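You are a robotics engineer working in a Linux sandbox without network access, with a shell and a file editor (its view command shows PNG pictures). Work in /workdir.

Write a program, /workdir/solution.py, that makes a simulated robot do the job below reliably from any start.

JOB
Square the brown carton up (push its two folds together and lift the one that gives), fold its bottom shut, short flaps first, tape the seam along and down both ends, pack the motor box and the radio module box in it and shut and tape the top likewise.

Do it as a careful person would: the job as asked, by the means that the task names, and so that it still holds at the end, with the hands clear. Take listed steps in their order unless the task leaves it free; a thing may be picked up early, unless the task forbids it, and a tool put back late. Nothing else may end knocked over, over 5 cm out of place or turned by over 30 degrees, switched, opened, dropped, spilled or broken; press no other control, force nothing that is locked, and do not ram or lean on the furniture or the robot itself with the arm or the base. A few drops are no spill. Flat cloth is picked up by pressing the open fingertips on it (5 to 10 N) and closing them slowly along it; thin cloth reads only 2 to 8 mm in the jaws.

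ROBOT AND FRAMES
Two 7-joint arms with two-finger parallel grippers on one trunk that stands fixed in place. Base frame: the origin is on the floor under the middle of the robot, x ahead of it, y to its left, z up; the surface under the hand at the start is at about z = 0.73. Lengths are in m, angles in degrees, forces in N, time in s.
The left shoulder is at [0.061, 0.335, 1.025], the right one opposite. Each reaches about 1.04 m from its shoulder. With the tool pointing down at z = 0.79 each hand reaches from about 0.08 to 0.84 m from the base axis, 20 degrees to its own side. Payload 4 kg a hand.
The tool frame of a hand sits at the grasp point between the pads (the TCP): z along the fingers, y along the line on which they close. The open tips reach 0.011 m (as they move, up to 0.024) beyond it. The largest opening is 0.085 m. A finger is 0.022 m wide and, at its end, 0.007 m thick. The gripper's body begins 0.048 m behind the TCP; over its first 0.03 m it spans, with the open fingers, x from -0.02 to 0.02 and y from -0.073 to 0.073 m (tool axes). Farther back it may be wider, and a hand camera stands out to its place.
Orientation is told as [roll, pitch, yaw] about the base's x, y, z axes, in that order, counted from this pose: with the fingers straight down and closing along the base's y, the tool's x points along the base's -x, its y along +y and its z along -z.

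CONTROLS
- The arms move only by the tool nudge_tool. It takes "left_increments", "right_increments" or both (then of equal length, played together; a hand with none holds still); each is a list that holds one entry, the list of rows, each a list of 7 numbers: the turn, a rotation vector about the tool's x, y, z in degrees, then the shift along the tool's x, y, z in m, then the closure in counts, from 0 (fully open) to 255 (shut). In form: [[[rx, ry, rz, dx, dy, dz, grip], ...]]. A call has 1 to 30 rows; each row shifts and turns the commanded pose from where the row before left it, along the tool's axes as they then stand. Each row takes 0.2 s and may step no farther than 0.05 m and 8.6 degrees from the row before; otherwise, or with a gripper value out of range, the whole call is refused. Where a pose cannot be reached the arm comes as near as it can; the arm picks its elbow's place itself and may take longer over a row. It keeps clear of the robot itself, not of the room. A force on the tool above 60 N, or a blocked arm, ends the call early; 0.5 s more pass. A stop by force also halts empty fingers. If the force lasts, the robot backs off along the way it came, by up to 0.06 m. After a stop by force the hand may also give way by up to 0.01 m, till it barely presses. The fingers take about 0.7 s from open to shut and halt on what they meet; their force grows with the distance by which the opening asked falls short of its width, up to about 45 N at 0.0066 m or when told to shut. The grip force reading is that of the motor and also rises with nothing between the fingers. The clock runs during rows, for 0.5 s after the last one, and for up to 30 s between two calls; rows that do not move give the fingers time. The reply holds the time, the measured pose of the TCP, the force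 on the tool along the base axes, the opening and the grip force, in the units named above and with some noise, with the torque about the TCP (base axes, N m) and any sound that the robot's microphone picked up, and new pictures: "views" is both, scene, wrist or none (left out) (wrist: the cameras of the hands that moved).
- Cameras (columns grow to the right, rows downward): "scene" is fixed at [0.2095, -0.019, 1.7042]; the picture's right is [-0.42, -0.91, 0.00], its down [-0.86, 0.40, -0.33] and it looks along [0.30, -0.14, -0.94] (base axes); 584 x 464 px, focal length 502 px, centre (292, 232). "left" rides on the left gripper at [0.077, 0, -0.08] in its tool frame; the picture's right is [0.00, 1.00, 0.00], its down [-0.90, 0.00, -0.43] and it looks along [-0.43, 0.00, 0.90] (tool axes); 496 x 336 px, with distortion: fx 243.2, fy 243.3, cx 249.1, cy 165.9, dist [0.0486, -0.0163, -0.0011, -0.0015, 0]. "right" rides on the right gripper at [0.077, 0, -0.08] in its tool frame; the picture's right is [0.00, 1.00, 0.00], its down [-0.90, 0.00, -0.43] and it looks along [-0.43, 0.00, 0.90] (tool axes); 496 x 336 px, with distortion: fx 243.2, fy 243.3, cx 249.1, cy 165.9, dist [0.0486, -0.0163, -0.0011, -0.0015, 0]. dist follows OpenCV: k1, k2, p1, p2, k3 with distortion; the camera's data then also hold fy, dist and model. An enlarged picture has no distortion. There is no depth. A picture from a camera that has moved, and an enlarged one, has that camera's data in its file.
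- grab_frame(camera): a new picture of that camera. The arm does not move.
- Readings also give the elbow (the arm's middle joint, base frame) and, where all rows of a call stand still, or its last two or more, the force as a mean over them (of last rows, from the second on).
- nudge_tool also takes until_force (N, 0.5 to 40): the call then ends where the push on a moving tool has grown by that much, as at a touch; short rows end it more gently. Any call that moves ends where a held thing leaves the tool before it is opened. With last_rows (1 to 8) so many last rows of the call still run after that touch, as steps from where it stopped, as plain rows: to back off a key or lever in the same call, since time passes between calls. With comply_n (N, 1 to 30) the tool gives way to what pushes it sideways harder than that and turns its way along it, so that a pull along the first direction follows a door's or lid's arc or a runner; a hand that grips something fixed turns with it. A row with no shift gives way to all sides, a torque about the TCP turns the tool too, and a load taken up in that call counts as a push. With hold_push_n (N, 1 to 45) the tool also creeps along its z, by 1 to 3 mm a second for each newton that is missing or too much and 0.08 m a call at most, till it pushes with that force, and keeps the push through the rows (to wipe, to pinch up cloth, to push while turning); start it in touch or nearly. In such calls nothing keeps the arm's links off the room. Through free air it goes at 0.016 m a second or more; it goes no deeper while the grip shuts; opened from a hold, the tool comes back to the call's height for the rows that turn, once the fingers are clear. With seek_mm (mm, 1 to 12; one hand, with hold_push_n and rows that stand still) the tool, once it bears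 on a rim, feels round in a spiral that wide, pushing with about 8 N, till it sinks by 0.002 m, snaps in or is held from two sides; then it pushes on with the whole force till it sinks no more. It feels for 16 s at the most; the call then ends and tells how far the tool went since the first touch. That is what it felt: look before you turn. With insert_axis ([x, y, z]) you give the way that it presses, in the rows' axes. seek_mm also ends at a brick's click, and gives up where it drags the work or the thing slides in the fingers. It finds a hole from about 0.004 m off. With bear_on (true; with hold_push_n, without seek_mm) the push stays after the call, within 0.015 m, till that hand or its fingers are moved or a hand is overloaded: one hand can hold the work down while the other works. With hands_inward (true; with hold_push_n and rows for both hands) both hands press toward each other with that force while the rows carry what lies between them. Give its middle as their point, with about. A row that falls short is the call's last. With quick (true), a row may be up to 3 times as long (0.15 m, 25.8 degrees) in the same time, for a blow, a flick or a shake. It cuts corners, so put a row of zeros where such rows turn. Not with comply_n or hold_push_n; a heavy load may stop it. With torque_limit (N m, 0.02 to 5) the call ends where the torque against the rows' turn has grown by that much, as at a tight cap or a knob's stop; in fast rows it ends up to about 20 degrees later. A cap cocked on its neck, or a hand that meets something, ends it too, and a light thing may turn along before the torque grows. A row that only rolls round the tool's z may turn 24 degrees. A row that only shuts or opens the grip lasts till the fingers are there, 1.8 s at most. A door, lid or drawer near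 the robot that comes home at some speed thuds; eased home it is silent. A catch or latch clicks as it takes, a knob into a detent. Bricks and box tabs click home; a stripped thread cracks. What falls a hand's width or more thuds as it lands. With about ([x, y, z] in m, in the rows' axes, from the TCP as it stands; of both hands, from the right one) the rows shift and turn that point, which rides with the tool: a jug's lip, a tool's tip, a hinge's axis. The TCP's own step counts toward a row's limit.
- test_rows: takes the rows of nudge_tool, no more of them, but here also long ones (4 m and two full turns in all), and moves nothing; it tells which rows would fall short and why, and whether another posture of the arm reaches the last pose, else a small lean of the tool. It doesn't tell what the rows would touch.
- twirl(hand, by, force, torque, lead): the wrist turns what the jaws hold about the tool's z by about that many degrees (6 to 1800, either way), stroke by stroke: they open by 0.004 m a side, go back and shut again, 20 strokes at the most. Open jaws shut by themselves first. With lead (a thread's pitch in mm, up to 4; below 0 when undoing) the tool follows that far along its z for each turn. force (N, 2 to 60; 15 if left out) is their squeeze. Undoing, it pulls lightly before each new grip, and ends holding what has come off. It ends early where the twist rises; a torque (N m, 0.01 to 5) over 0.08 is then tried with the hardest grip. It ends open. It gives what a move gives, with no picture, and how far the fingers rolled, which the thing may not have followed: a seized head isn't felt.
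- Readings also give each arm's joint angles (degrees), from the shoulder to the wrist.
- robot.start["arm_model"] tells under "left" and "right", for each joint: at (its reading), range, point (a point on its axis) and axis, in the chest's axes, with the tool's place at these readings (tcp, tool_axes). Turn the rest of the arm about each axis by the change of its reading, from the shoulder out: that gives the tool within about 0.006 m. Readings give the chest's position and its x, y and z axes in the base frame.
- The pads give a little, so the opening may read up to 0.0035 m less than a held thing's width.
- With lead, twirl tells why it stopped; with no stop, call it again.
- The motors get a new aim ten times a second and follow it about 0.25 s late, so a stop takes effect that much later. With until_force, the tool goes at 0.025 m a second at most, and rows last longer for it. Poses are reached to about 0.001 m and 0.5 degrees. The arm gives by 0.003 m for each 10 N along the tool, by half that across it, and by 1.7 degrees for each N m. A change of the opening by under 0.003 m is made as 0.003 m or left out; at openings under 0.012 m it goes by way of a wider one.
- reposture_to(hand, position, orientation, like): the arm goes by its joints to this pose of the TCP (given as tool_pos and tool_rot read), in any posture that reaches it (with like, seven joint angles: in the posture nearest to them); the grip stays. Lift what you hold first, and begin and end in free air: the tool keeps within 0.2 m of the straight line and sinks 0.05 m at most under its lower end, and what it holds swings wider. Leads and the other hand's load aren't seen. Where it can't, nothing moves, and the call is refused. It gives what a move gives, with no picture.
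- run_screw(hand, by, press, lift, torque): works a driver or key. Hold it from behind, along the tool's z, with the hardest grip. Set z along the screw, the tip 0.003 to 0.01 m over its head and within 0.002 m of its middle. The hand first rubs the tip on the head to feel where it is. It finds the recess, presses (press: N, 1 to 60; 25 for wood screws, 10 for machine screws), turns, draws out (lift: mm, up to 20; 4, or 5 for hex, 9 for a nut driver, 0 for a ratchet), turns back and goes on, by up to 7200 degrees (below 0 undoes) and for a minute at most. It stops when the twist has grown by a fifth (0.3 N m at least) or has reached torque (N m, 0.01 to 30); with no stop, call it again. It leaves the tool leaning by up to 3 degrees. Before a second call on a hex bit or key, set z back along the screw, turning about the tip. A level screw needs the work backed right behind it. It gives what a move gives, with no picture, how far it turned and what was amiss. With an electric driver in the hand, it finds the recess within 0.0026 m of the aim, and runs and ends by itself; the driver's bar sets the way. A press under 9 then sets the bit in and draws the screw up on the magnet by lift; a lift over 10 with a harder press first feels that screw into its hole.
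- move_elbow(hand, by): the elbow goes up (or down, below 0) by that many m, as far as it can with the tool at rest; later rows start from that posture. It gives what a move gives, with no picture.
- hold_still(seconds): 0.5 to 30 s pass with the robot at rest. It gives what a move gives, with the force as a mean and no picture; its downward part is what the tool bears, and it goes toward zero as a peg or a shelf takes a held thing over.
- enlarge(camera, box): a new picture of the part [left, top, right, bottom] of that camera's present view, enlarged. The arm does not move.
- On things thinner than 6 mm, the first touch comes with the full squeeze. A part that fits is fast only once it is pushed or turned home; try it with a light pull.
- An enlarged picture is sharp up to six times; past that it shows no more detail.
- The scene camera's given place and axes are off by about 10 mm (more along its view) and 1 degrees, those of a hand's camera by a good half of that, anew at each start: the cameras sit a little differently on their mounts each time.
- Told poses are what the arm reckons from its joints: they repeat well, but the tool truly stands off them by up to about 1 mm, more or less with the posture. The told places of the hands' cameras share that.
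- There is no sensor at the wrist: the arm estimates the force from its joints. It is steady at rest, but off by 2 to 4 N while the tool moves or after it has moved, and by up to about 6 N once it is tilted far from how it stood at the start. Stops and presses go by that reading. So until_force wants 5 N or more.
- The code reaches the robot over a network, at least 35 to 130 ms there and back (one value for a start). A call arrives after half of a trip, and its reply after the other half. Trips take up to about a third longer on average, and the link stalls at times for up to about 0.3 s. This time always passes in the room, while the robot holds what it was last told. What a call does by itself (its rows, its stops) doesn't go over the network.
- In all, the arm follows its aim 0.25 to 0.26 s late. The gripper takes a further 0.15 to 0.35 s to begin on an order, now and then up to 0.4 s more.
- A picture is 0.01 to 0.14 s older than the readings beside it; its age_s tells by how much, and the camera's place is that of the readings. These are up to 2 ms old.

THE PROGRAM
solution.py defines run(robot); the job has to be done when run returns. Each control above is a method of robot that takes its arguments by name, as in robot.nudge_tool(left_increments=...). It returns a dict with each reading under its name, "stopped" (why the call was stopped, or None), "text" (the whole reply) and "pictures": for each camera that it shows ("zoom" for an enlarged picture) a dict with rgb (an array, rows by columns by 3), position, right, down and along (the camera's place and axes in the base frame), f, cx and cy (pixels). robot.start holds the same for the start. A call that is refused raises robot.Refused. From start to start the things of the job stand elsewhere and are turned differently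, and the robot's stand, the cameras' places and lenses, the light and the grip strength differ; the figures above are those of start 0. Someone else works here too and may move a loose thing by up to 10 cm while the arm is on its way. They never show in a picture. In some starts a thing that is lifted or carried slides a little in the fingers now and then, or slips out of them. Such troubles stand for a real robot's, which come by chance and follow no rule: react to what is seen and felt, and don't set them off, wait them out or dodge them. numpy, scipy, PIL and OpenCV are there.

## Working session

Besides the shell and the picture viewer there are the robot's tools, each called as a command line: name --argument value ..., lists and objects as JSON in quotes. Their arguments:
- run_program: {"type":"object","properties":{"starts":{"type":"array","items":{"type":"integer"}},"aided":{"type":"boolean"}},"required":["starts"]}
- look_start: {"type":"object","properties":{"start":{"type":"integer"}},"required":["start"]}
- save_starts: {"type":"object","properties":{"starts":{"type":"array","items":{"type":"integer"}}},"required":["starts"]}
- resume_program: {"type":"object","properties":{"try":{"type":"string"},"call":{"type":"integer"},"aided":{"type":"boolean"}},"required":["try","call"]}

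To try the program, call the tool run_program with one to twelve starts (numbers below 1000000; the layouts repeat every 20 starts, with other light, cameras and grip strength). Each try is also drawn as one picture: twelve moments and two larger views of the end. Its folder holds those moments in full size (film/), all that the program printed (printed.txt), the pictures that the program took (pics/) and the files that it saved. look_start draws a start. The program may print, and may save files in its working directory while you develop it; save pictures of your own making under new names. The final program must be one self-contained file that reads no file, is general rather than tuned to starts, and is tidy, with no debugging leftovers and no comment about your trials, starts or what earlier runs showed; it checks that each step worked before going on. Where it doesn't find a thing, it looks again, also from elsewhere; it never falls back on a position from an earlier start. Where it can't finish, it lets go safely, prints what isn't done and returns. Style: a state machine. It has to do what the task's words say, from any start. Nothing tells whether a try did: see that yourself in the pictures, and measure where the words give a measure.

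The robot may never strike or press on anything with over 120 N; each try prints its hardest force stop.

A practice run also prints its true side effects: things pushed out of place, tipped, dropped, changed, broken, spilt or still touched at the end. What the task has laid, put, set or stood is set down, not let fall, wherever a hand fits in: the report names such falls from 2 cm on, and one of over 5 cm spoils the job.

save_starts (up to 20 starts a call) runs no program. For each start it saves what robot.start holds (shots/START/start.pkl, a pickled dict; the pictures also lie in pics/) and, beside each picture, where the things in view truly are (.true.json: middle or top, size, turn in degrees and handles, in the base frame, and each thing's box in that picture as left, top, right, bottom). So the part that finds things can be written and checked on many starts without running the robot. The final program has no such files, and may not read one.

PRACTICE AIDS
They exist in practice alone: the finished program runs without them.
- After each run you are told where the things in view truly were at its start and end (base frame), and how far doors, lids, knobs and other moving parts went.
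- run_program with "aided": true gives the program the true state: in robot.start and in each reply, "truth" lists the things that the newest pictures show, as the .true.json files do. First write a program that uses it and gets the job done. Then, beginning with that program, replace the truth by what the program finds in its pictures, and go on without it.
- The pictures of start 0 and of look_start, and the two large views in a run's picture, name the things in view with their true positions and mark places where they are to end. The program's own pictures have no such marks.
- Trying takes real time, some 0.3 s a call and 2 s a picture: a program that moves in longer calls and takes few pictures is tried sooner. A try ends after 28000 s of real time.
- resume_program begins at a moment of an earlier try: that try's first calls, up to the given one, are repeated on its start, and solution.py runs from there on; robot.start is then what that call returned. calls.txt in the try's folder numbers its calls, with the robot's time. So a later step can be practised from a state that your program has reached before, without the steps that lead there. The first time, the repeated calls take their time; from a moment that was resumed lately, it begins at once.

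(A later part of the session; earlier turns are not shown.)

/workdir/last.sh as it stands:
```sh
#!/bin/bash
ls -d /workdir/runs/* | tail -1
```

```bash
cd /workdir; cut -c1-330 $(./last.sh)/log.txt; grep -B3 -A3 snap runs/043*/printed.txt | cut -c1-200 | head -30
```

```text
   [214] saw upturned carton [ 0.469 -0.03 ] 20.4 [41. 70. 42. 70.] q=0.93 moved 1 err [-1.  -0.4] 0.4 BBF39 BTF-0 BW91 FBF40 FTF1 LBF87 LTF0 LW89 RBF86 RTF0 RW89 (1.5s)
   [219] saw tape gun [ 0.489 -0.399] 16.1 [] q=0.87 moved 37 err [ 0.1 -0.4] 0.1  (0.1s)
      [224] confirm tape gun 141/142
taken t 383.7 z 0.76 gun in tool [ 50.5 -17.5   0.2] F [-0.3 -0.5 -1.9] M [0.04 0.09 0.03] w 0.022 grasp 19.8
{'name': 'red tape gun', 'centre': [0.529, -0.368, 0.759], 'size': [0.307, 0.125, 0.058], 'yaw': 16.0, 'tilt': 0, 'foot_top_z': [0.73, 0.788], 'handles': [[0.443, -0.41, 0.759]]}
0.005 t 384.7 z 0.763 gun in tool [ 50.9 -17.5   1.3] F [ 1.5  0.1 -4.8] M [ 0.02 -0.4   0.17] w 0.022 grasp 19.4
0.005 t 385.8 z 0.769 gun in tool [ 52.1 -17.5   2.6] F [-1.1  0.1 -5.9] M [-0.14 -0.2   0.18] w 0.022 grasp 19.5
0.01 t 387.1 z 0.779 gun in tool [ 51.3 -17.1   6.3] F [-0.7 -0.7 -4.3] M [-0.06  0.    0.11] w 0.022 grasp 19.1
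0.02 t 388.6 z 0.8 gun in tool [ 52.5 -17.4  11.7] F [ 0.7 -0.3 -5. ] M [-0.03 -0.4   0.06] w 0.022 grasp 19.5
0.02 t 390.0 z 0.82 gun in tool [ 52.7 -17.6  17.5] F [-1.6 -0.2 -5. ] M [-0.05 -0.09  0.22] w 0.022 grasp 20.2
0.02 t 391.5 z 0.84 gun in tool [ 53.4 -17.8  22.3] F [ 0.8  1.8 -6.3] M [-0.29 -0.19  0.03] w 0.022 grasp 19.6
0.04 t 393.3 z 0.88 gun in tool [ 53.  -17.7  30. ] F [-0.3 -1.  -6.4] M [ 0.09 -0.29  0.08] w 0.022 grasp 19.1
0.04 t 395.1 z 0.92 gun in tool [ 52.7 -17.4  29.6] F [ 0.  -1.5 -6. ] M [ 0.21 -0.28  0.16] w 0.022 grasp 19.6
0.04 t 397.0 z 0.959 gun in tool [ 52.5 -18.1  29.8] F [ 0.  -0.9 -6.2] M [ 0.01 -0.38  0.15] w 0.022 grasp 19.5
hold t 400.7 z 0.959 gun in tool [ 52.6 -18.1  29.6] F [-0.1 -0.8 -6.3] M [-0.01 -0.38  0.15] w 0.022 grasp 19.2
hold t 404.3 z 0.959 gun in tool [ 52.6 -18.1  30.6] F [-0.1 -0.9 -6.2] M [ 0.   -0.36  0.15] w 0.022 grasp 20.5
hold t 407.9 z 0.959 gun in tool [ 52.6 -18.1  30.6] F [-0.1 -0.9 -6.3] M [ 0.   -0.36  0.16] w 0.022 grasp 19.9
hold t 411.8 z 0.959 gun in tool [ 52.6 -18.1  30.6] F [-0.1 -0.9 -6.2] M [-0.   -0.34  0.15] w 0.022 grasp 20.2
hold 429.5 FR [0.1 1.5 0.3] M [-0.31 -0.14  0.13] w 0.0604 FL [-0.7 -0.2 10.9] roller [-0.036 -0.636  0.078] [-0.0222 -0.5429 -0.1459] 10.2 []
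ready 445.7 FR [ 1.2  0.4 -3.9] M [ 0.19 -0.33  0.07] w 0.0221 FL [-0.9  0.1 10.8] roller [ 0.129 -0.001 -0.057] [ 0.1311 -0.0013 -0.0572] 91.5 []
press 448.3 FR [ 8.1 -0.5 -4.9] M [ 0.33 -1.29  0.18] w 0.0224 FL [-2.3  0.7 11.3] roller [ 0.11  -0.001 -0.055] [ 0.114  -0.0014 -0.0558] 88.5 ['rip']
up 451.2 FR [ 7.9  0.6 -5. ] M [ 0.13 -1.28  0.1 ] w 0.0224 FL [-3.9  0.8 11.6] roller [ 0.109 -0.002 -0.003] [ 0.1128 -0.002  -0.0038] 88.5 ['snap', 'rip', 'rip']
corner 453.0 FR [ 0.4  1.1 -4. ] M [-0.06 -0.31 -0.11] w 0.0221 FL [-2.4  0.8 10.7] roller [ 0.103 -0.     0.009] [ 0.1054 -0.0007  0.0076] 91.3 ['rip']
top 456.5 FR [ 2.1 -0.5  3.1] M [0.36 0.   0.01] w 0.0221 FL [-2.3  0.8 10.3] roller [0.043 0.001 0.011] [ 0.0462 -0.0005  0.0106] 91.3 ['rip', 'rip']
    (went on: stopped in row 3 (left hand): the held thing left the tool; the comman )
beside 468.5 FR [ 2.1 -0.2  2. ] M [0.37 0.15 0.08] w 0.0221 FL [-2.5  5.4 15.7] roller [0.043 0.001 0.011] [0.0466 0.0005 0.0106] 91.3 []
end 484.2 FR [-2.2 -1.2  2.9] M [ 0.33 -0.84  0.1 ] w 0.0221 FL [-1.9  4.9 15.2] roller [-0.107  0.002  0.006] [-0.104   0.0004  0.0102] 25.7 ['rip', 'rip', 'rip', 'rip', 'rip', 'rip', 'rip', 'rip']
corner 488.1 FR [-6.2  0.4 -4.2] M [0.17 0.92 0.29] w 0.0224 FL [ 1.1  1.9 12.2] roller [-0.11   0.003 -0.007] [-0.1121 -0.0003 -0.0088] 30.8 ['rip']
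down 490.9 FR [-5.7 -0.4 -3.6] M [0.09 0.77 0.53] w 0.0224 FL [ 1.   1.9 12.2] roller [-0.11   0.004 -0.054] [-0.1118  0.0007 -0.0558] 30.8 ['rip', 'snap', 'rip']
cut 493.8 FR [-7.2 -0.5 -0.2] M [0.17 0.41 0.23] w 0.0224 FL [ 0.9  1.8 11.9] roller [-0.113  0.005 -0.054] [-0.1153  0.001  -0.0548] 58.1 ['snap']
back 504.9 FR [ 0.   0.7 -3.5] M [0.06 0.33 0.11] w 0.0221 FL [-0.   2.3 12.5] roller [-0.035 -0.636 -0.062] [-0.0219 -0.5419 -0.1359] 10.2 []
    T: [0.456, 0.004, 0.78] 20.0 90 BTF 90; BW 90; FBF 90; FTF 90; LBF 90; LTF 90; LW 90; RBF 90; RTF 90
    gun {'centre': [0.512, -0.628, 0.759], 'size': [0.307, 0.125, 0.058], 'yaw': -1.0, 'tilt': 0, 'foot_top_z': [0.73, 0.788], 'handles': [[0.418, -0.645, 0.759]]}
```

```bash
cd /workdir; ls; wc -l src/*.py; cat src/a_head.py src/b_arms.py
```

```text
__pycache__
b.sh
dev
last.sh
mk.sh
mont.py
pics
runs
shots
solution.py
src
start0
tools.py
view
  108 src/a_head.py
  256 src/b_arms.py
  202 src/c_vision.py
  186 src/d_models.py
  103 src/e_poses.py
  160 src/f_bench.py
  484 src/g_job.py
 1499 total
"""Erect a carton, tape its bottom, pack two boxes in it and tape its top.

The job is a state machine (class Job). Each state looks at what it will handle, acts,
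checks the outcome and names the next state. Things are located by fitting simple solids to
their outlines in the pictures of the hand cameras. Lengths are in m, angles in degrees.
"""
import collections
import itertools
import math
import re
from enum import Enum, auto
from typing import Callable, NamedTuple

import cv2
import numpy as np
from scipy.optimize import least_squares
from scipy.spatial.transform import Rotation

X, Y, Z = np.eye(3)
SIDE = {"left": 1, "right": -1}
TABLE = 0.73


class Setback(Exception):
    """A step went wrong in a way that another try may mend."""


# ------------------------------------------------------------------------------- geometry

def vec(*values):
    return np.array(values, float)


def unit(v):
    return v / np.linalg.norm(v)


def sind(angle):
    return np.sin(np.radians(angle))


def cosd(angle):
    return np.cos(np.radians(angle))


def wrap(angle, period=360):
    return (angle + period / 2) % period - period / 2


def heading(angle):
    return vec(cosd(angle), sind(angle), 0)


def bearing(v):
    return math.degrees(math.atan2(v[1], v[0]))


def at_height(point, z):
    return vec(point[0], point[1], z)


def spin(axis, angle):
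    return Rotation.from_rotvec(unit(axis) * angle, degrees=True).as_matrix()


def frame(z, x):
    """Axes with this z, and with their x as near to the given one as can be."""
    z = unit(z)
    x = unit(x - z * (x @ z))
    return np.column_stack([x, np.cross(z, x), z])


def turn_between(start, end):
    """The rotation vector, in the axes of start, that turns them into end."""
    return Rotation.from_matrix(start.T @ end).as_rotvec(degrees=True)


def turned(axes, rotation_vector):
    return axes @ Rotation.from_rotvec(rotation_vector, degrees=True).as_matrix()


class Place(NamedTuple):
    """A point with level axes: e points along the yaw, n to the left of it."""
    centre: np.ndarray
    yaw: float

    @property
    def e(self):
        return heading(self.yaw)

    @property
    def n(self):
        return heading(self.yaw + 90)

    def at(self, along, across, up=0.0):
        return self.centre + along * self.e + across * self.n + up * Z

    def local(self, points):
        return (points - self.centre) @ spin(Z, self.yaw)

    def level(self, z):
        return Place(at_height(self.centre, z), self.yaw)

    def near(self, other, distance, angle):
        return (np.linalg.norm((self.centre - other.centre)[:2]) < distance
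                and abs(wrap(self.yaw - other.yaw)) < angle)


# ----------------------------------------------------------------------------------- arms

OPEN, SHUT = 0.0853, 0.0
UPPER_ARM, FOREARM, HAND = 0.4207, 0.3145, 0.3095
NEAREST_WRIST, FARTHEST_WRIST, LEAST_LEAN = 0.27, 0.715, 12
TOOL_AT_REST = np.diag([-1.0, 1.0, -1.0])
CAMERA_IN_TOOL = vec(0.077, 0, -0.08)
BACK_AND_UP = unit(Z - X)


class Pose(NamedTuple):
    """The grasp point of a hand, the tool's axes and the opening of the jaws."""
    point: np.ndarray
    axes: np.ndarray
    width: float

    @property
    def wrist(self):
        return self.point - HAND * self.axes[:, 2]

    def shifted(self, shift):
        return self._replace(point=self.point + shift)

    def level(self, z):
        return self._replace(point=at_height(self.point, z))

    def opened(self, width):
        return self._replace(width=width)


def fingertip(width):
    """How far the fingertips reach beyond the grasp point at this opening."""
    return math.sqrt(0.057 ** 2 - (width / 2 - 0.006) ** 2) - 0.0327


def leaning(out, lean=0.0):
    """Fingers down, with the camera on the side out and the wrist leaning that way."""
    return frame(-Z * cosd(lean) - out * sind(lean), out)


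def touching(point, normal, axes, width):
    """The pose whose fingertips just touch a surface at this point."""
    stand_off = 0.011 * abs(axes[:, 0] @ normal) + (width / 2 + 0.007) * abs(axes[:, 1] @ normal)
    return Pose(point + stand_off * normal - fingertip(width) * axes[:, 2], axes, width)


def viewing(target, out, slant, distance):
    """The pose whose camera sees the target, clear of the fingers, from the side out."""
    axes = leaning(out, slant - 12)
    eye = target + distance * (out * sind(slant) + Z * cosd(slant))
    return Pose(eye - axes @ CAMERA_IN_TOOL, axes, OPEN)


def elbow_for(wrist):
    """The highest place of the elbow for a place of the wrist, both counted from the shoulder."""
    reach = np.linalg.norm(wrist, axis=-1, keepdims=True)
    line = wrist / reach
    along = np.clip((UPPER_ARM ** 2 - FOREARM ** 2 + reach ** 2) / (2 * reach), 0, UPPER_ARM)
    return along * line + (Z - line[..., 2:] * line) * np.sqrt((UPPER_ARM ** 2 - along ** 2) / (1 - line[..., 2:] ** 2))


def both(poses_of):
    return {hand: poses_of(hand) for hand in SIDE}


class Arms:
    """Turns poses into rows, follows the robot's replies and plans moves through free air."""

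    def __init__(self, robot):
        self.robot = robot
        self.reading = robot.start
        self.shoulder = both(lambda hand: vec(*robot.start["chest position"])
                             + robot.start["arm_model"][hand]["point"][1])
        self.aim = both(self.measured)
        self.carrying = {}  # for each hand that holds a thing, the pose in which to put it back
        self.astray = set()  # the hands that a stop may have left with other aims than these
        self.heard = []
        self.evasion = lambda hand, pose: 0.0

    def measured(self, hand):
        turn = Rotation.from_euler("xyz", self.reading[hand + "_tool_rot"], degrees=True)
        return Pose(vec(*self.reading[hand + "_tool_pos"]), turn.as_matrix() @ TOOL_AT_REST,
                    self.reading[hand + "_grip_width"])

    def force(self, hand):
        return vec(*self.reading[hand + "_ft_force"])

    def lag(self, hand):
        """How far the hand stands off its aim."""
        return self.measured(hand).point - self.aim[hand].point

    def reach(self, hand, pose):
        return np.linalg.norm(pose.wrist - self.shoulder[hand])

    def within_reach(self, hand, pose):
        """The pose, moved until the arm neither stretches nor folds to its end."""
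        wrist = pose.wrist - self.shoulder[hand]
        return pose.shifted(unit(wrist) * np.clip(np.linalg.norm(wrist), NEAREST_WRIST, FARTHEST_WRIST) - wrist)

    def at_ease(self, hand, pose, share=1.0):
        """The pose, moved outward until the upper arm does not stand on end, or by a share of that."""
        wrist = pose.wrist - self.shoulder[hand]
        elbow_out, elbow_up = UPPER_ARM * sind(LEAST_LEAN), UPPER_ARM * cosd(LEAST_LEAN)
        least = elbow_out + math.sqrt(max(0, FOREARM ** 2 - (wrist[2] - elbow_up) ** 2))
        outward = at_height(wrist, 0) * max(0, least / np.linalg.norm(wrist[:2]) - 1)
        return self.within_reach(hand, pose.shifted(share * outward))

    def move(self, paths, step=0.04, turn=8.0, rest=0, touch=None):
        """Take each hand through its poses, in step; tell whether a touch ended the move."""
        rows = self._rows({hand: path if isinstance(path, list) else [path]
                           for hand, path in paths.items()}, step, turn)
        rows += rows[-1:] * rest
        limits = {"until_force": touch} if touch else {}
        for _ in range(len(rows) + 10):
            self._play(rows[:30], limits)
            stop, aims = self.reading["stopped"], dict(self.aim)
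            shortfall = re.search(r"short by ([\d.]+) m and ([\d.]+) degrees", self.reading["text"])
            if not stop and not shortfall:
                rows = rows[30:]
                if not rows:
                    return False
                continue
            self._aim_as_measured(*SIDE)
            self.astray = set(SIDE)
            if not stop:
                if float(shortfall[1]) > 0.004 or float(shortfall[2]) > 2:
                    raise Setback("an arm could not follow its path")
                rows = rows[29:] or rows[-1:]
                if len(rows) == 1:
                    return False
            elif "held thing left" in stop:
                if self.carrying.pop(re.search(r"(left|right) hand", stop)[1], None):
                    raise Setback("a thing slipped out of the fingers")
                rows = rows[int(re.search(r"row (\d+)", stop)[1]) - 1:]
            elif touch:
                return True
            else:
                raise Setback("an arm was stopped: " + stop)
            rows = self._rows(both(lambda hand: [row.get(hand, aims[hand]) for row in rows]),
                              1.01 * step, 1.01 * turn)
        raise Setback("a move was interrupted again and again")

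    def sweep(self, paths, step, turn):
        """A long move, made in parts between which the elbows are kept up."""
        rows = self._rows(paths, step, turn)
        for part in np.array_split(range(len(rows)), math.ceil(len(rows) / 7)):
            self.move(paths_of([rows[index] for index in part]), 1.01 * step, 1.01 * turn)
            self.raise_elbows(*paths)

    def grip(self, hand, width):
        self.move({hand: self.aim[hand].opened(width)}, rest=3)
        return self.measured(hand).width

    def travel(self, goals):
        """Go to each goal through free air, rolling the tool the way round that the wrist allows."""
        paths = {}
        for hand, goal in goals.items():
            path = self._way(hand, self.within_reach(hand, goal))
            needed = vec(*(self.evasion(hand, pose) for pose in path))
            ramps = needed - 0.025 * np.abs(np.arange(len(path)) - np.arange(len(path))[:, None])
            paths[hand] = [self.within_reach(hand, pose.shifted(way * BACK_AND_UP))
                           for pose, way in zip(path, ramps.max(axis=1))]
        self.sweep(paths, step=0.048, turn=8.4)
        for hand in self.astray.intersection(paths):
            self.move({hand: paths[hand][-1]}, rest=2)
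            self._aim_as_measured(hand)
            self.move({hand: paths[hand][-1]})
            self.astray.discard(hand)

    def raise_elbows(self, *hands):
        """Swing up each elbow that has drifted aside, about the line from its shoulder to its wrist."""
        for hand in hands:
            line = frame(self.aim[hand].wrist - self.shoulder[hand], Z)
            if abs(bearing((vec(*self.reading[hand + "_elbow"]) - self.shoulder[hand]) @ line)) > 15:
                self.reading = self.robot.move_elbow(hand=hand, by=0.3)

    def tangled(self, hand):
        """Whether the arm has wound itself far from the posture that the moves are planned for."""
        joints = vec(*self.reading[hand + "_joint angles"])
        return joints[1] < -10 or joints[5] < 0 or np.abs(joints[[0, 2]]).max() > 120

    def untangle(self, hand):
        pose = self.aim[hand]
        self.reading = self.robot.reposture_to(
            hand=hand, position=pose.point.tolist(),
            orientation=Rotation.from_matrix(pose.axes @ TOOL_AT_REST).as_euler("xyz", degrees=True).tolist(),
            like=(self.posture(hand, pose) * np.resize([SIDE[hand], 1], 7)).tolist())

    def rise(self, height, hands=SIDE):
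        """Lift the hands straight up, where they are lower than this."""
        self.move({hand: self.within_reach(hand, self.aim[hand].level(max(height, self.aim[hand].point[2])))
                   for hand in hands}, step=0.025)

    def _aim_as_measured(self, *hands):
        self.aim = self.aim | {hand: self.measured(hand).opened(self.aim[hand].width) for hand in hands}

    def _rows(self, paths, step, turn):
        rows, last = [], {hand: self.aim[hand] for hand in paths}
        for index in range(max(map(len, paths.values()))):
            goal = {hand: path[min(index, len(path) - 1)] for hand, path in paths.items()}
            shifts = {hand: goal[hand].point - last[hand].point for hand in paths}
            turns = {hand: turn_between(last[hand].axes, goal[hand].axes) for hand in paths}
            count = math.ceil(max(0.5, *(np.linalg.norm(shifts[hand]) / step for hand in paths),
                                  *(np.linalg.norm(turns[hand]) / turn for hand in paths)))
            for share in np.arange(1, count + 1) / count:
                rows.append({hand: Pose(last[hand].point + share * shifts[hand],
                                        turned(last[hand].axes, share * turns[hand]),
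                                        goal[hand].width) for hand in paths})
            last = goal
        return rows

    def _play(self, rows, limits):
        increments, aim = {hand: [] for hand in rows[0]}, dict(self.aim)
        for row in rows:
            for hand, pose in row.items():
                last = aim[hand]
                aim[hand] = pose = pose.opened(last.width) if hand in self.carrying else pose
                increments[hand].append(turn_between(last.axes, pose.axes).tolist()
                                        + ((pose.point - last.point) @ last.axes).tolist()
                                        + [int(np.clip(round(255 * (1 - pose.width / OPEN)), 0, 255))])
        self.reading = self.robot.nudge_tool(
            **{hand + "_increments": [steps] for hand, steps in increments.items()}, **limits)
        self.aim = aim
        for sounds in re.findall(r"^heard: (.*)", self.reading["text"], re.M):
            self.heard += sounds.split(", ")

    def posture(self, hand, pose):
        """The joint angles for a pose with the elbow up, counted as for the left arm."""
        wrist = self.within_reach(hand, pose).wrist - self.shoulder[hand]
        elbow = elbow_for(wrist)
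        upper, fore = frame(elbow, wrist), frame(wrist - elbow, -elbow)
        tool = pose.axes @ np.diag([-1.0, -1.0, 1.0])
        first, last = (Rotation.from_matrix(turn).as_euler("ZYZ", degrees=True)
                       for turn in (upper, fore.T @ tool))
        return vec(-first[0], first[1], first[2], np.linalg.norm(turn_between(upper, fore)), *last)

    def _way(self, hand, goal, count=24):
        start = self.aim[hand]
        axis = np.cross(start.axes[:, 2], goal.axes[:, 2]) + 1e-9 * X
        swing = math.degrees(math.acos(np.clip(start.axes[:, 2] @ goal.axes[:, 2], -1, 1)))
        roll = turn_between(spin(axis, swing) @ start.axes, goal.axes)[2]

        def poses(total_roll, number):
            return [self.at_ease(hand, Pose(
                start.point + share * (goal.point - start.point),
                spin(axis, share * swing) @ start.axes @ spin(Z, share * total_roll), goal.width),
                min(1, 5 * share, 5 - 5 * share)) for share in np.linspace(0, 1, number + 1)]

        rolls = np.unwrap([self.posture(hand, pose)[6] for pose in poses(roll, count)], period=360)
        now = SIDE[hand] * self.reading[hand + "_joint angles"][6]
        end = now + wrap(rolls[0] - now) / 2 + rolls[-1] - rolls[0]
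        roll -= 360 * round(end / 360)
        distance = np.linalg.norm(goal.point - start.point)
        return poses(roll, math.ceil(max(1, math.hypot(roll, swing) / 7.9, distance / 0.039)))[1:]
```

```bash
cd /workdir; cat src/c_vision.py src/d_models.py
```

```text
# --------------------------------------------------------------------------------- vision

# Ranges of log(red / green) and log(green / blue), with the table taken as white.
COLOURS = {
    "card": ((0.11, 0.33), (0.16, 0.52)),
    "tape": ((0.33, 0.51), (0.40, 0.80)),
    "roll": ((0.30, 0.52), (0.52, 1.20)),
    "orange": ((0.49, 0.80), (0.48, 1.20)),
    "red": ((0.40, 2.00), (-0.15, 0.22)),
    "green": ((-0.80, -0.07), (-0.04, 0.40)),
    "blue": ((-0.90, -0.04), (-1.20, -0.14)),
}
# Spread of a camera's error: shift (3), turn (3) and the pixels by which dark things look wider.
CAMERA_SPREAD = vec(0.005, 0.005, 0.006, 0.6, 0.6, 0.6, 0.3)


class Camera:
    """What has been learnt about one hand camera: its white and the error of its mount."""

    def __init__(self, picture):
        rgb = cv2.GaussianBlur(picture["rgb"].astype(np.float32), (0, 0), 1.5).reshape(-1, 3) + 4
        grey = np.abs(np.diff(np.log(rgb), axis=1)).max(axis=1) < 0.2
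        bright = rgb.sum(axis=1) > np.median(rgb[grey].sum(axis=1))
        self.white = np.median(rgb[grey & bright], axis=0)
        self.error = np.zeros(7)


class View:
    """One picture, free of distortion and colour cast, with the pose it was taken from."""

    def __init__(self, picture, camera):
        self.camera = camera
        self.focal = vec(picture["f"], picture.get("fy", picture["f"]))
        self.middle = vec(picture["cx"], picture["cy"]) - 0.5
        self.position = vec(*picture["position"])
        self.axes = frame(vec(*picture["along"]), vec(*picture["right"]))
        matrix = np.vstack([np.column_stack([np.diag(self.focal), self.middle]), Z])
        rgb = cv2.undistort(picture["rgb"], matrix, vec(*picture.get("dist", [0] * 5)))
        self.rgb = (rgb.astype(np.float32) + 4) / camera.white
        self.size = vec(*rgb.shape[1::-1])
        smooth = cv2.GaussianBlur(self.rgb, (0, 0), 0.8)
        self.chroma = -np.diff(np.log(smooth), axis=2)
        self.light = smooth.mean(axis=2)
        fingers = (np.abs(self.chroma).max(axis=2) < 0.14) & (self.light < 0.5)
        fingers[:int(0.58 * len(rgb))] = False
        self.hidden = cv2.dilate((fingers | (rgb.max(axis=2) == 0)).astype(np.uint8), np.ones((5, 5)))

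    def mask(self, colours):
        found = np.zeros(self.light.shape, bool)
        for colour in colours:
            low, high = np.transpose(COLOURS[colour])
            found |= ((self.chroma > low) & (self.chroma < high)).all(axis=2)
        return cv2.morphologyEx((found & (self.light > 0.1)).astype(np.uint8), cv2.MORPH_OPEN,
                                np.ones((3, 3)))

    def _true(self):
        error = self.camera.error
        return self.position + self.axes @ error[:3], turned(self.axes, error[3:6])

    def project(self, points):
        position, axes = self._true()
        seen = (points - position) @ axes
        return seen[..., :2] / np.maximum(seen[..., 2:], 0.01) * self.focal + self.middle

    def rays(self, pixels):
        position, axes = self._true()
        return position, np.column_stack([(pixels - self.middle) / self.focal, np.ones(len(pixels))]) @ axes.T

    def on_level(self, pixels, z):
        position, rays = self.rays(pixels)
        return position + rays * (z - position[2]) / np.minimum(rays[:, 2:], -0.01)

    def sample(self, image, pixels, outside=0.0):
        """Values of an image at these pixels, which may lie between its own."""
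        grid = pixels.reshape(-1, pixels.shape[-2], 2).astype(np.float32)
        values = cv2.remap(image.astype(np.float32), grid, None, cv2.INTER_LINEAR, borderValue=outside)
        return values.reshape(pixels.shape[:-1] + image.shape[2:])

    def patches(self, colours, z):
        """Middle and area, on the level z, of each patch of these colours, largest first."""
        found = []
        joined = cv2.morphologyEx(self.mask(colours), cv2.MORPH_CLOSE, np.ones((5, 5)))
        for contour in cv2.findContours(joined, cv2.RETR_EXTERNAL, cv2.CHAIN_APPROX_SIMPLE)[0]:
            rim = self.on_level(contour[:, 0].astype(float), z)[:, :2].astype(np.float32)
            moments = cv2.moments(rim)
            if moments["m00"] > 1e-4 and np.abs(rim).max() < 1.3:
                found.append(Patch(moments["m00"], vec(moments["m10"] / moments["m00"],
                                                       moments["m01"] / moments["m00"], z), rim))
        return sorted(found, key=lambda patch: -patch.area)


class Patch(NamedTuple):
    area: float
    middle: np.ndarray
    rim: np.ndarray


class Outline:
    """Points on the outline of convex solids in one view, each tied to two of their corners."""

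    def __init__(self, view, solids, spacing=4.0):
        self.view = view
        cover = np.zeros(view.light.shape, np.uint8)
        ends, shares, normals, first = [], [], [], 0
        for solid in solids:
            pixels = view.project(solid).clip(-3000, 3000)
            hull = cv2.convexHull(pixels.astype(np.float32), returnPoints=False)[:, 0]
            cv2.fillConvexPoly(cover, np.round(pixels[hull] * 16).astype(np.int32), 1, shift=4)
            for start, end in zip(hull, np.roll(hull, -1)):
                edge = pixels[end] - pixels[start]
                count = round(min(np.linalg.norm(edge), 600) / spacing)
                if count:
                    ends += [(first + start, first + end)] * count
                    shares += list((np.arange(count) + 0.5) / count)
                    normals += [unit(vec(edge[1], -edge[0]))] * count
            first += len(solid)
        self.ends = np.array(ends, int).reshape(-1, 2)
        self.shares, self.normals = np.array(shares)[:, None], np.array(normals).reshape(-1, 2)
        self.pixels = self._project(solids)
        if len(ends):
            beyond = self.pixels[:, None] + self.normals[:, None] * vec(2.5, 4.5)[:, None]
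            self._keep((view.sample(cover, beyond) + view.sample(view.hidden, beyond, 1)).max(axis=1) < 0.3)

    def _project(self, solids):
        corners = np.vstack(solids)[self.ends]
        return self.view.project(corners[:, 0] + self.shares * (corners[:, 1] - corners[:, 0]))

    def _keep(self, kept):
        self.ends, self.shares = self.ends[kept], self.shares[kept]
        self.normals, self.pixels = self.normals[kept], self.pixels[kept]

    def snap(self, mask, reach):
        """Move each point to the nearby rim of the mask; drop those that find none."""
        if not len(self.pixels):
            return
        steps = np.arange(-reach - 3, reach + 3.25, 0.5)
        inside = self.view.sample(mask, self.pixels[:, None] + self.normals[:, None] * steps[:, None])
        windows = np.lib.stride_tricks.sliding_window_view(inside, 13, axis=1)
        fall = windows @ np.sign(np.arange(6, -7, -1)) / 6
        best = np.argmax(fall - 0.15 * np.abs(steps[6:-6]) / reach, axis=1)
        self.pixels = self.pixels + self.normals * steps[6:-6][best, None]
        steps = np.arange(-2.75, 3, 0.5)
        colours = self.view.sample(self.view.rgb, self.pixels[:, None] + self.normals[:, None] * steps[:, None])
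        slope = np.einsum("ijk,ik->ij", np.diff(colours, axis=1), colours[:, -1] - colours[:, 0])
        weights = (slope / (slope.max(axis=1, keepdims=True) + 1e-9)).clip(0.5, 1) - 0.499
        self.pixels += self.normals * (weights @ (steps[1:] - 0.25) / weights.sum(axis=1))[:, None]
        self._keep(fall.max(axis=1) > 0.65)

    def misses(self, solids):
        return np.sum((self._project(solids) - self.pixels) * self.normals, axis=1) + self.view.camera.error[6]


def search(views, colours, shape, centre, yaws, radius):
    """The place on a grid at which the corners of the shape fall best on these colours."""
    corners = np.vstack(shape)
    corners = np.vstack([corners, (corners + np.roll(corners, 1, axis=0)) / 2])
    corners = corners[np.linspace(0, len(corners) - 1, min(len(corners), 90)).astype(int)]
    steps = np.linspace(-radius, radius, 2 * math.ceil(radius / 0.008) + 1)
    centres = centre + np.array([(x, y, 0) for x in steps for y in steps])
    gaps = [cv2.distanceTransform(1 - view.mask(colours), cv2.DIST_L2, 3).clip(0, 15) for view in views]
    gaps = [np.where(view.hidden, np.minimum(gap, 3), gap) for view, gap in zip(views, gaps)]
    costs = np.array([sum(view.sample(gap, view.project(centres[:, None] + corners @ spin(Z, yaw).T), 4)
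                          for view, gap in zip(views, gaps)).mean(axis=1) for yaw in yaws])
    turn, index = np.unravel_index(costs.argmin(), costs.shape)
    return Place(centres[index], yaws[turn])


def fit(views, colours, solids_of, guess, spread, calibrate=False):
    """Fit solids_of(values) to the views; give the values and the share of the outline that fits.

    With calibrate, the errors of the views' cameras are fitted along with the values.
    """
    cameras = list(dict.fromkeys(view.camera for view in views)) if calibrate else []
    masks = [view.mask(colours) for view in views]
    prior = np.concatenate([guess] + [np.zeros(7)] * len(cameras))
    spread = np.concatenate([spread] + [CAMERA_SPREAD] * len(cameras))
    state = (np.concatenate([guess] + [camera.error for camera in cameras]) - prior) / spread

    def solids(state):
        values = prior + state * spread
        for camera, error in zip(cameras, values[len(guess):].reshape(-1, 7)):
            camera.error = error
        return solids_of(values[:len(guess)])

    def misses(state):
        now = solids(state)
        return np.concatenate([outline.misses(now) for outline in outlines])

    def costs(state):
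        scaled = misses(state) * 5 / reach
        return np.concatenate([reach / 12 * np.sign(scaled) * np.sqrt(np.log1p(scaled ** 2)), state])

    for reach in (14, 10, 6, 4, 3):
        outlines = [Outline(view, solids(state)) for view in views]
        expected = sum(len(outline.pixels) for outline in outlines)
        for outline, mask in zip(outlines, masks):
            outline.snap(mask, reach)
        state = least_squares(costs, state, max_nfev=10).x
    good = np.sum(np.abs(misses(state)) < 1.6)
    return (prior + state * spread)[:len(guess)], good / max(expected, 25)


# --------------------------------------------------------------------------------- things

CARD = 0.0035
HALF_LENGTH, HALF_WIDTH, HALF_HEIGHT = 0.1, 0.07, 0.05
FLAP = 0.071
# From the middle of the carton's height to the creases of its long and short flaps.
LONG_CREASE, SHORT_CREASE = 0.0485, 0.0445
# Height of the carton's middle and of its upper end, upright and upside down.
MIDDLE = {True: HALF_HEIGHT, False: LONG_CREASE + FLAP}
TOP = {upright: TABLE + middle + HALF_HEIGHT for upright, middle in MIDDLE.items()}
BOXES = {"radio module box": ("green", (0.095, 0.052, 0.032)),
         "motor box": ("blue", (0.056, 0.056, 0.04))}
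# The tape gun is gripped across its handle; its parts are given in the axes of that tool.
GUN_GRIP_HEIGHT, GUN_HANDLE_WIDTH = 0.029, 0.02
ROLL, ROLL_RADIUS = vec(0.083, -0.028, 0), 0.055
ROLLER, ROLLER_RADIUS = vec(0.1885, 0.0335, 0), 0.012
CORNER_SIGNS = np.array([(x, y, z) for x in (-1, 1) for y in (-1, 1) for z in (-1, 1)])


class Kind(NamedTuple):
    """A thing in one of its states: its colours, and its solids as they depend on some angles."""
    name: str
    colours: tuple
    shape: Callable
    angles: tuple = ()
    yaws: range = range(-90, 90, 5)


class Sighting(NamedTuple):
    kind: Kind
    place: Place
    angles: np.ndarray
    score: float

    @property
    def solids(self):
        return placed(self.kind.shape(*self.angles), self.place)


def block(middle, *half_edges):
    return middle + CORNER_SIGNS @ np.array(half_edges)


def placed(shape, place):
    axes = spin(Z, place.yaw)
    return [solid @ axes.T + place.centre for solid in shape]


def carton_panels(shear, upper=(0, 0, 0, 0), lower=0):
    """Walls and flaps around the z axis; upper and lower are the angles of the flaps.

    The walls come in the order right, far, left, near. A square carton has a shear of 90.
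    """
    length, width = HALF_LENGTH * X, HALF_WIDTH * heading(shear)
    panels = []
    for index, (middle, half) in enumerate(((-width, length), (length, width),
                                            (width, -length), (-length, -width))):
        out = unit(vec(half[1], -half[0], 0))
        middle = middle + CARD / 2 * out
        crease = SHORT_CREASE if index % 2 else LONG_CREASE
        panels.append(block(middle, half, CARD / 2 * out, crease * Z))
        for up, angle in ((Z, upper[index]), (-Z, lower)):
            flap = FLAP / 2 * (up * cosd(angle) - out * sind(angle))
            panels.append(block(middle + crease * up + flap, half - CARD * unit(half), flap,
                                CARD / 2 * (out * cosd(angle) + up * sind(angle))))
    return panels


def flat_shape():
    """The carton as it comes: x from fold to fold, with the short panel on top at -x."""
    axes = np.column_stack([X, Z, -Y])
    return [panel @ axes.T + (CARD + HALF_WIDTH * sind(2)) * Z for panel in carton_panels(2)]


def tube_shape(shear):
    """The opened carton on a short wall, with x along the tube; at a low shear it leans to +y."""
    axes = np.column_stack([Z, Y, -X]) @ spin(Z, 90 - shear)
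    return [panel @ axes.T + (CARD + HALF_LENGTH * sind(shear)) * Z for panel in carton_panels(shear)]


def standing(upright, long_flaps, short_flaps):
    """The carton on its shut bottom or upside down, with each upper flap at any of its angles."""
    def shape(*flaps):
        return [panel + MIDDLE[upright] * Z for panel in carton_panels(90, flaps, 90 * upright)]
    return [Kind("upright carton" if upright else "upturned carton", ("card", "tape"), shape, flaps)
            for flaps in itertools.product(long_flaps, short_flaps, repeat=2)]


def gun_shape():
    """The red parts of the tape gun: the hub of its roll and its handle."""
    hub = np.array([vec(ROLL[0], -ROLL[1], 0.0535) + 0.037 * heading(angle)
                    for angle in range(0, 360, 15)])
    return [hub, block(vec(-0.0415, 0, 0.028), 0.0635 * X, GUN_HANDLE_WIDTH / 2 * Y, 0.0135 * Z)]


def box_kinds(name):
    """The box on each of its faces, with its longer side along x."""
    colour, (length, width, height) = BOXES[name]
    sizes = dict.fromkeys([(length, width, height), (length, height, width), (width, height, length)])
    return [Kind(name, (colour,), lambda size=size: [block(size[2] / 2 * Z, *np.diag(size) / 2)])
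            for size in sizes]


FLAT = Kind("flat carton", ("card",), flat_shape)
TUBE = Kind("opened carton", ("card",), tube_shape, (90,))
GUN = Kind("tape gun", ("red",), gun_shape, yaws=range(-180, 180, 5))


def refine(views, kind, place, calibrate=False):
    """The sighting that fits the views best, starting from this place."""
    def place_of(values):
        return Place(vec(values[0], values[1], place.centre[2]), values[2])

    values, score = fit(views, kind.colours,
                        lambda values: placed(kind.shape(*values[3:]), place_of(values)),
                        vec(*place.centre[:2], place.yaw, *kind.angles),
                        vec(0.03, 0.03, 10, *[8] * len(kind.angles)), calibrate)
    return Sighting(kind, place_of(values), values[3:], score)


def recognise(views, kinds, place, radius=0.13):
    """The best sighting of any of these kinds, at this place or else within the radius."""
    def best(sightings):
        return max(sightings, key=lambda sighting: sighting.score)

    sighting = best(refine(views, kind, place) for kind in kinds)
    if sighting.score < 0.8:
        sighting = best([sighting] + [refine(views, kind, search(
            views, kind.colours, kind.shape(*kind.angles), place.centre, kind.yaws, radius)) for kind in kinds[:3]])
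    return refine(views, FLAT, flat_by_slits(views, sighting.place)) if sighting.kind is FLAT else sighting


def spot(views, kind):
    """Roughly where the views agree on a patch of the thing's colour and size."""
    corners = np.vstack(kind.shape(*kind.angles))
    area = cv2.contourArea(cv2.convexHull(corners[:, :2].astype(np.float32)))
    patches = [patch for view in views for patch in view.patches(kind.colours, TABLE + corners[:, 2].mean())
               if 0.15 * area < patch.area < 5 * area and patch.middle[0] > 0.18]
    if not patches:
        raise Setback(f"the {kind.name} was not found")
    middles, areas = np.array([patch.middle for patch in patches]), vec(*(patch.area for patch in patches))
    votes = np.minimum(areas, area) * (np.linalg.norm(middles - middles[:, None], axis=2) < 0.7 * area ** 0.5)
    return Place(at_height(np.average(middles, axis=0, weights=votes[votes.sum(axis=1).argmax()]), TABLE), 0)


def flat_by_slits(views, place):
    """Of the two yaws at which a flat carton fits, the one at which its slits look darkest."""
    def brightness(place):
        slits = np.array([[place.at(along, side * across, 0.011) for side in (1, -1)
                           for across in np.linspace(0.06, 0.11, 8)]
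                          for along in np.arange(-0.045, -0.015, 0.001)])
        return sum(view.sample(view.light, view.project(slits), 1).mean(axis=1).min() for view in views)
    return min((Place(place.centre, wrap(place.yaw + turn + 90) - 90) for turn in (0, 180)), key=brightness)


def still_there(views, sighting):
    """Whether the views show the thing's outline where it was sighted."""
    expected = found = 0
    for view in views:
        outline = Outline(view, sighting.solids)
        expected += len(outline.pixels)
        distance = np.linalg.norm(view.position - np.vstack(sighting.solids), axis=1).min()
        outline.snap(view.mask(sighting.kind.colours), round(0.007 * view.focal[0] / max(distance, 0.1)))
        found += len(outline.pixels)
    return (found + 10) / (expected + 10) > 0.65


def contents(views, carton):
    """For each box that the views show in the open carton, its place along it."""
    places = {name: carton.local(patch.middle) for name, (colour, _) in BOXES.items() for view in views
              for patch in view.patches((colour,), TABLE + 0.04)[:1] if patch.area > 0.0008}
    return {name: along for name, (along, across, _) in places.items()
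            if abs(along) < HALF_LENGTH and abs(across) < HALF_WIDTH}


def tape_share(views, points, aside):
    """The share of these points at which some view shows tape, going by the bare card aside of them."""
    def tan(view, points):
        pixels = view.project(points)
        return np.where(view.sample(view.hidden, pixels, 1) > 0, np.nan, view.sample(view.chroma, pixels).sum(axis=1))

    taped = [tan(view, points + share * aside) - np.fmin(tan(view, points + aside), tan(view, points - aside)) > 0.2
             for view in views for share in (-0.25, 0.25)]
    return np.any(taped, axis=0).mean()
```

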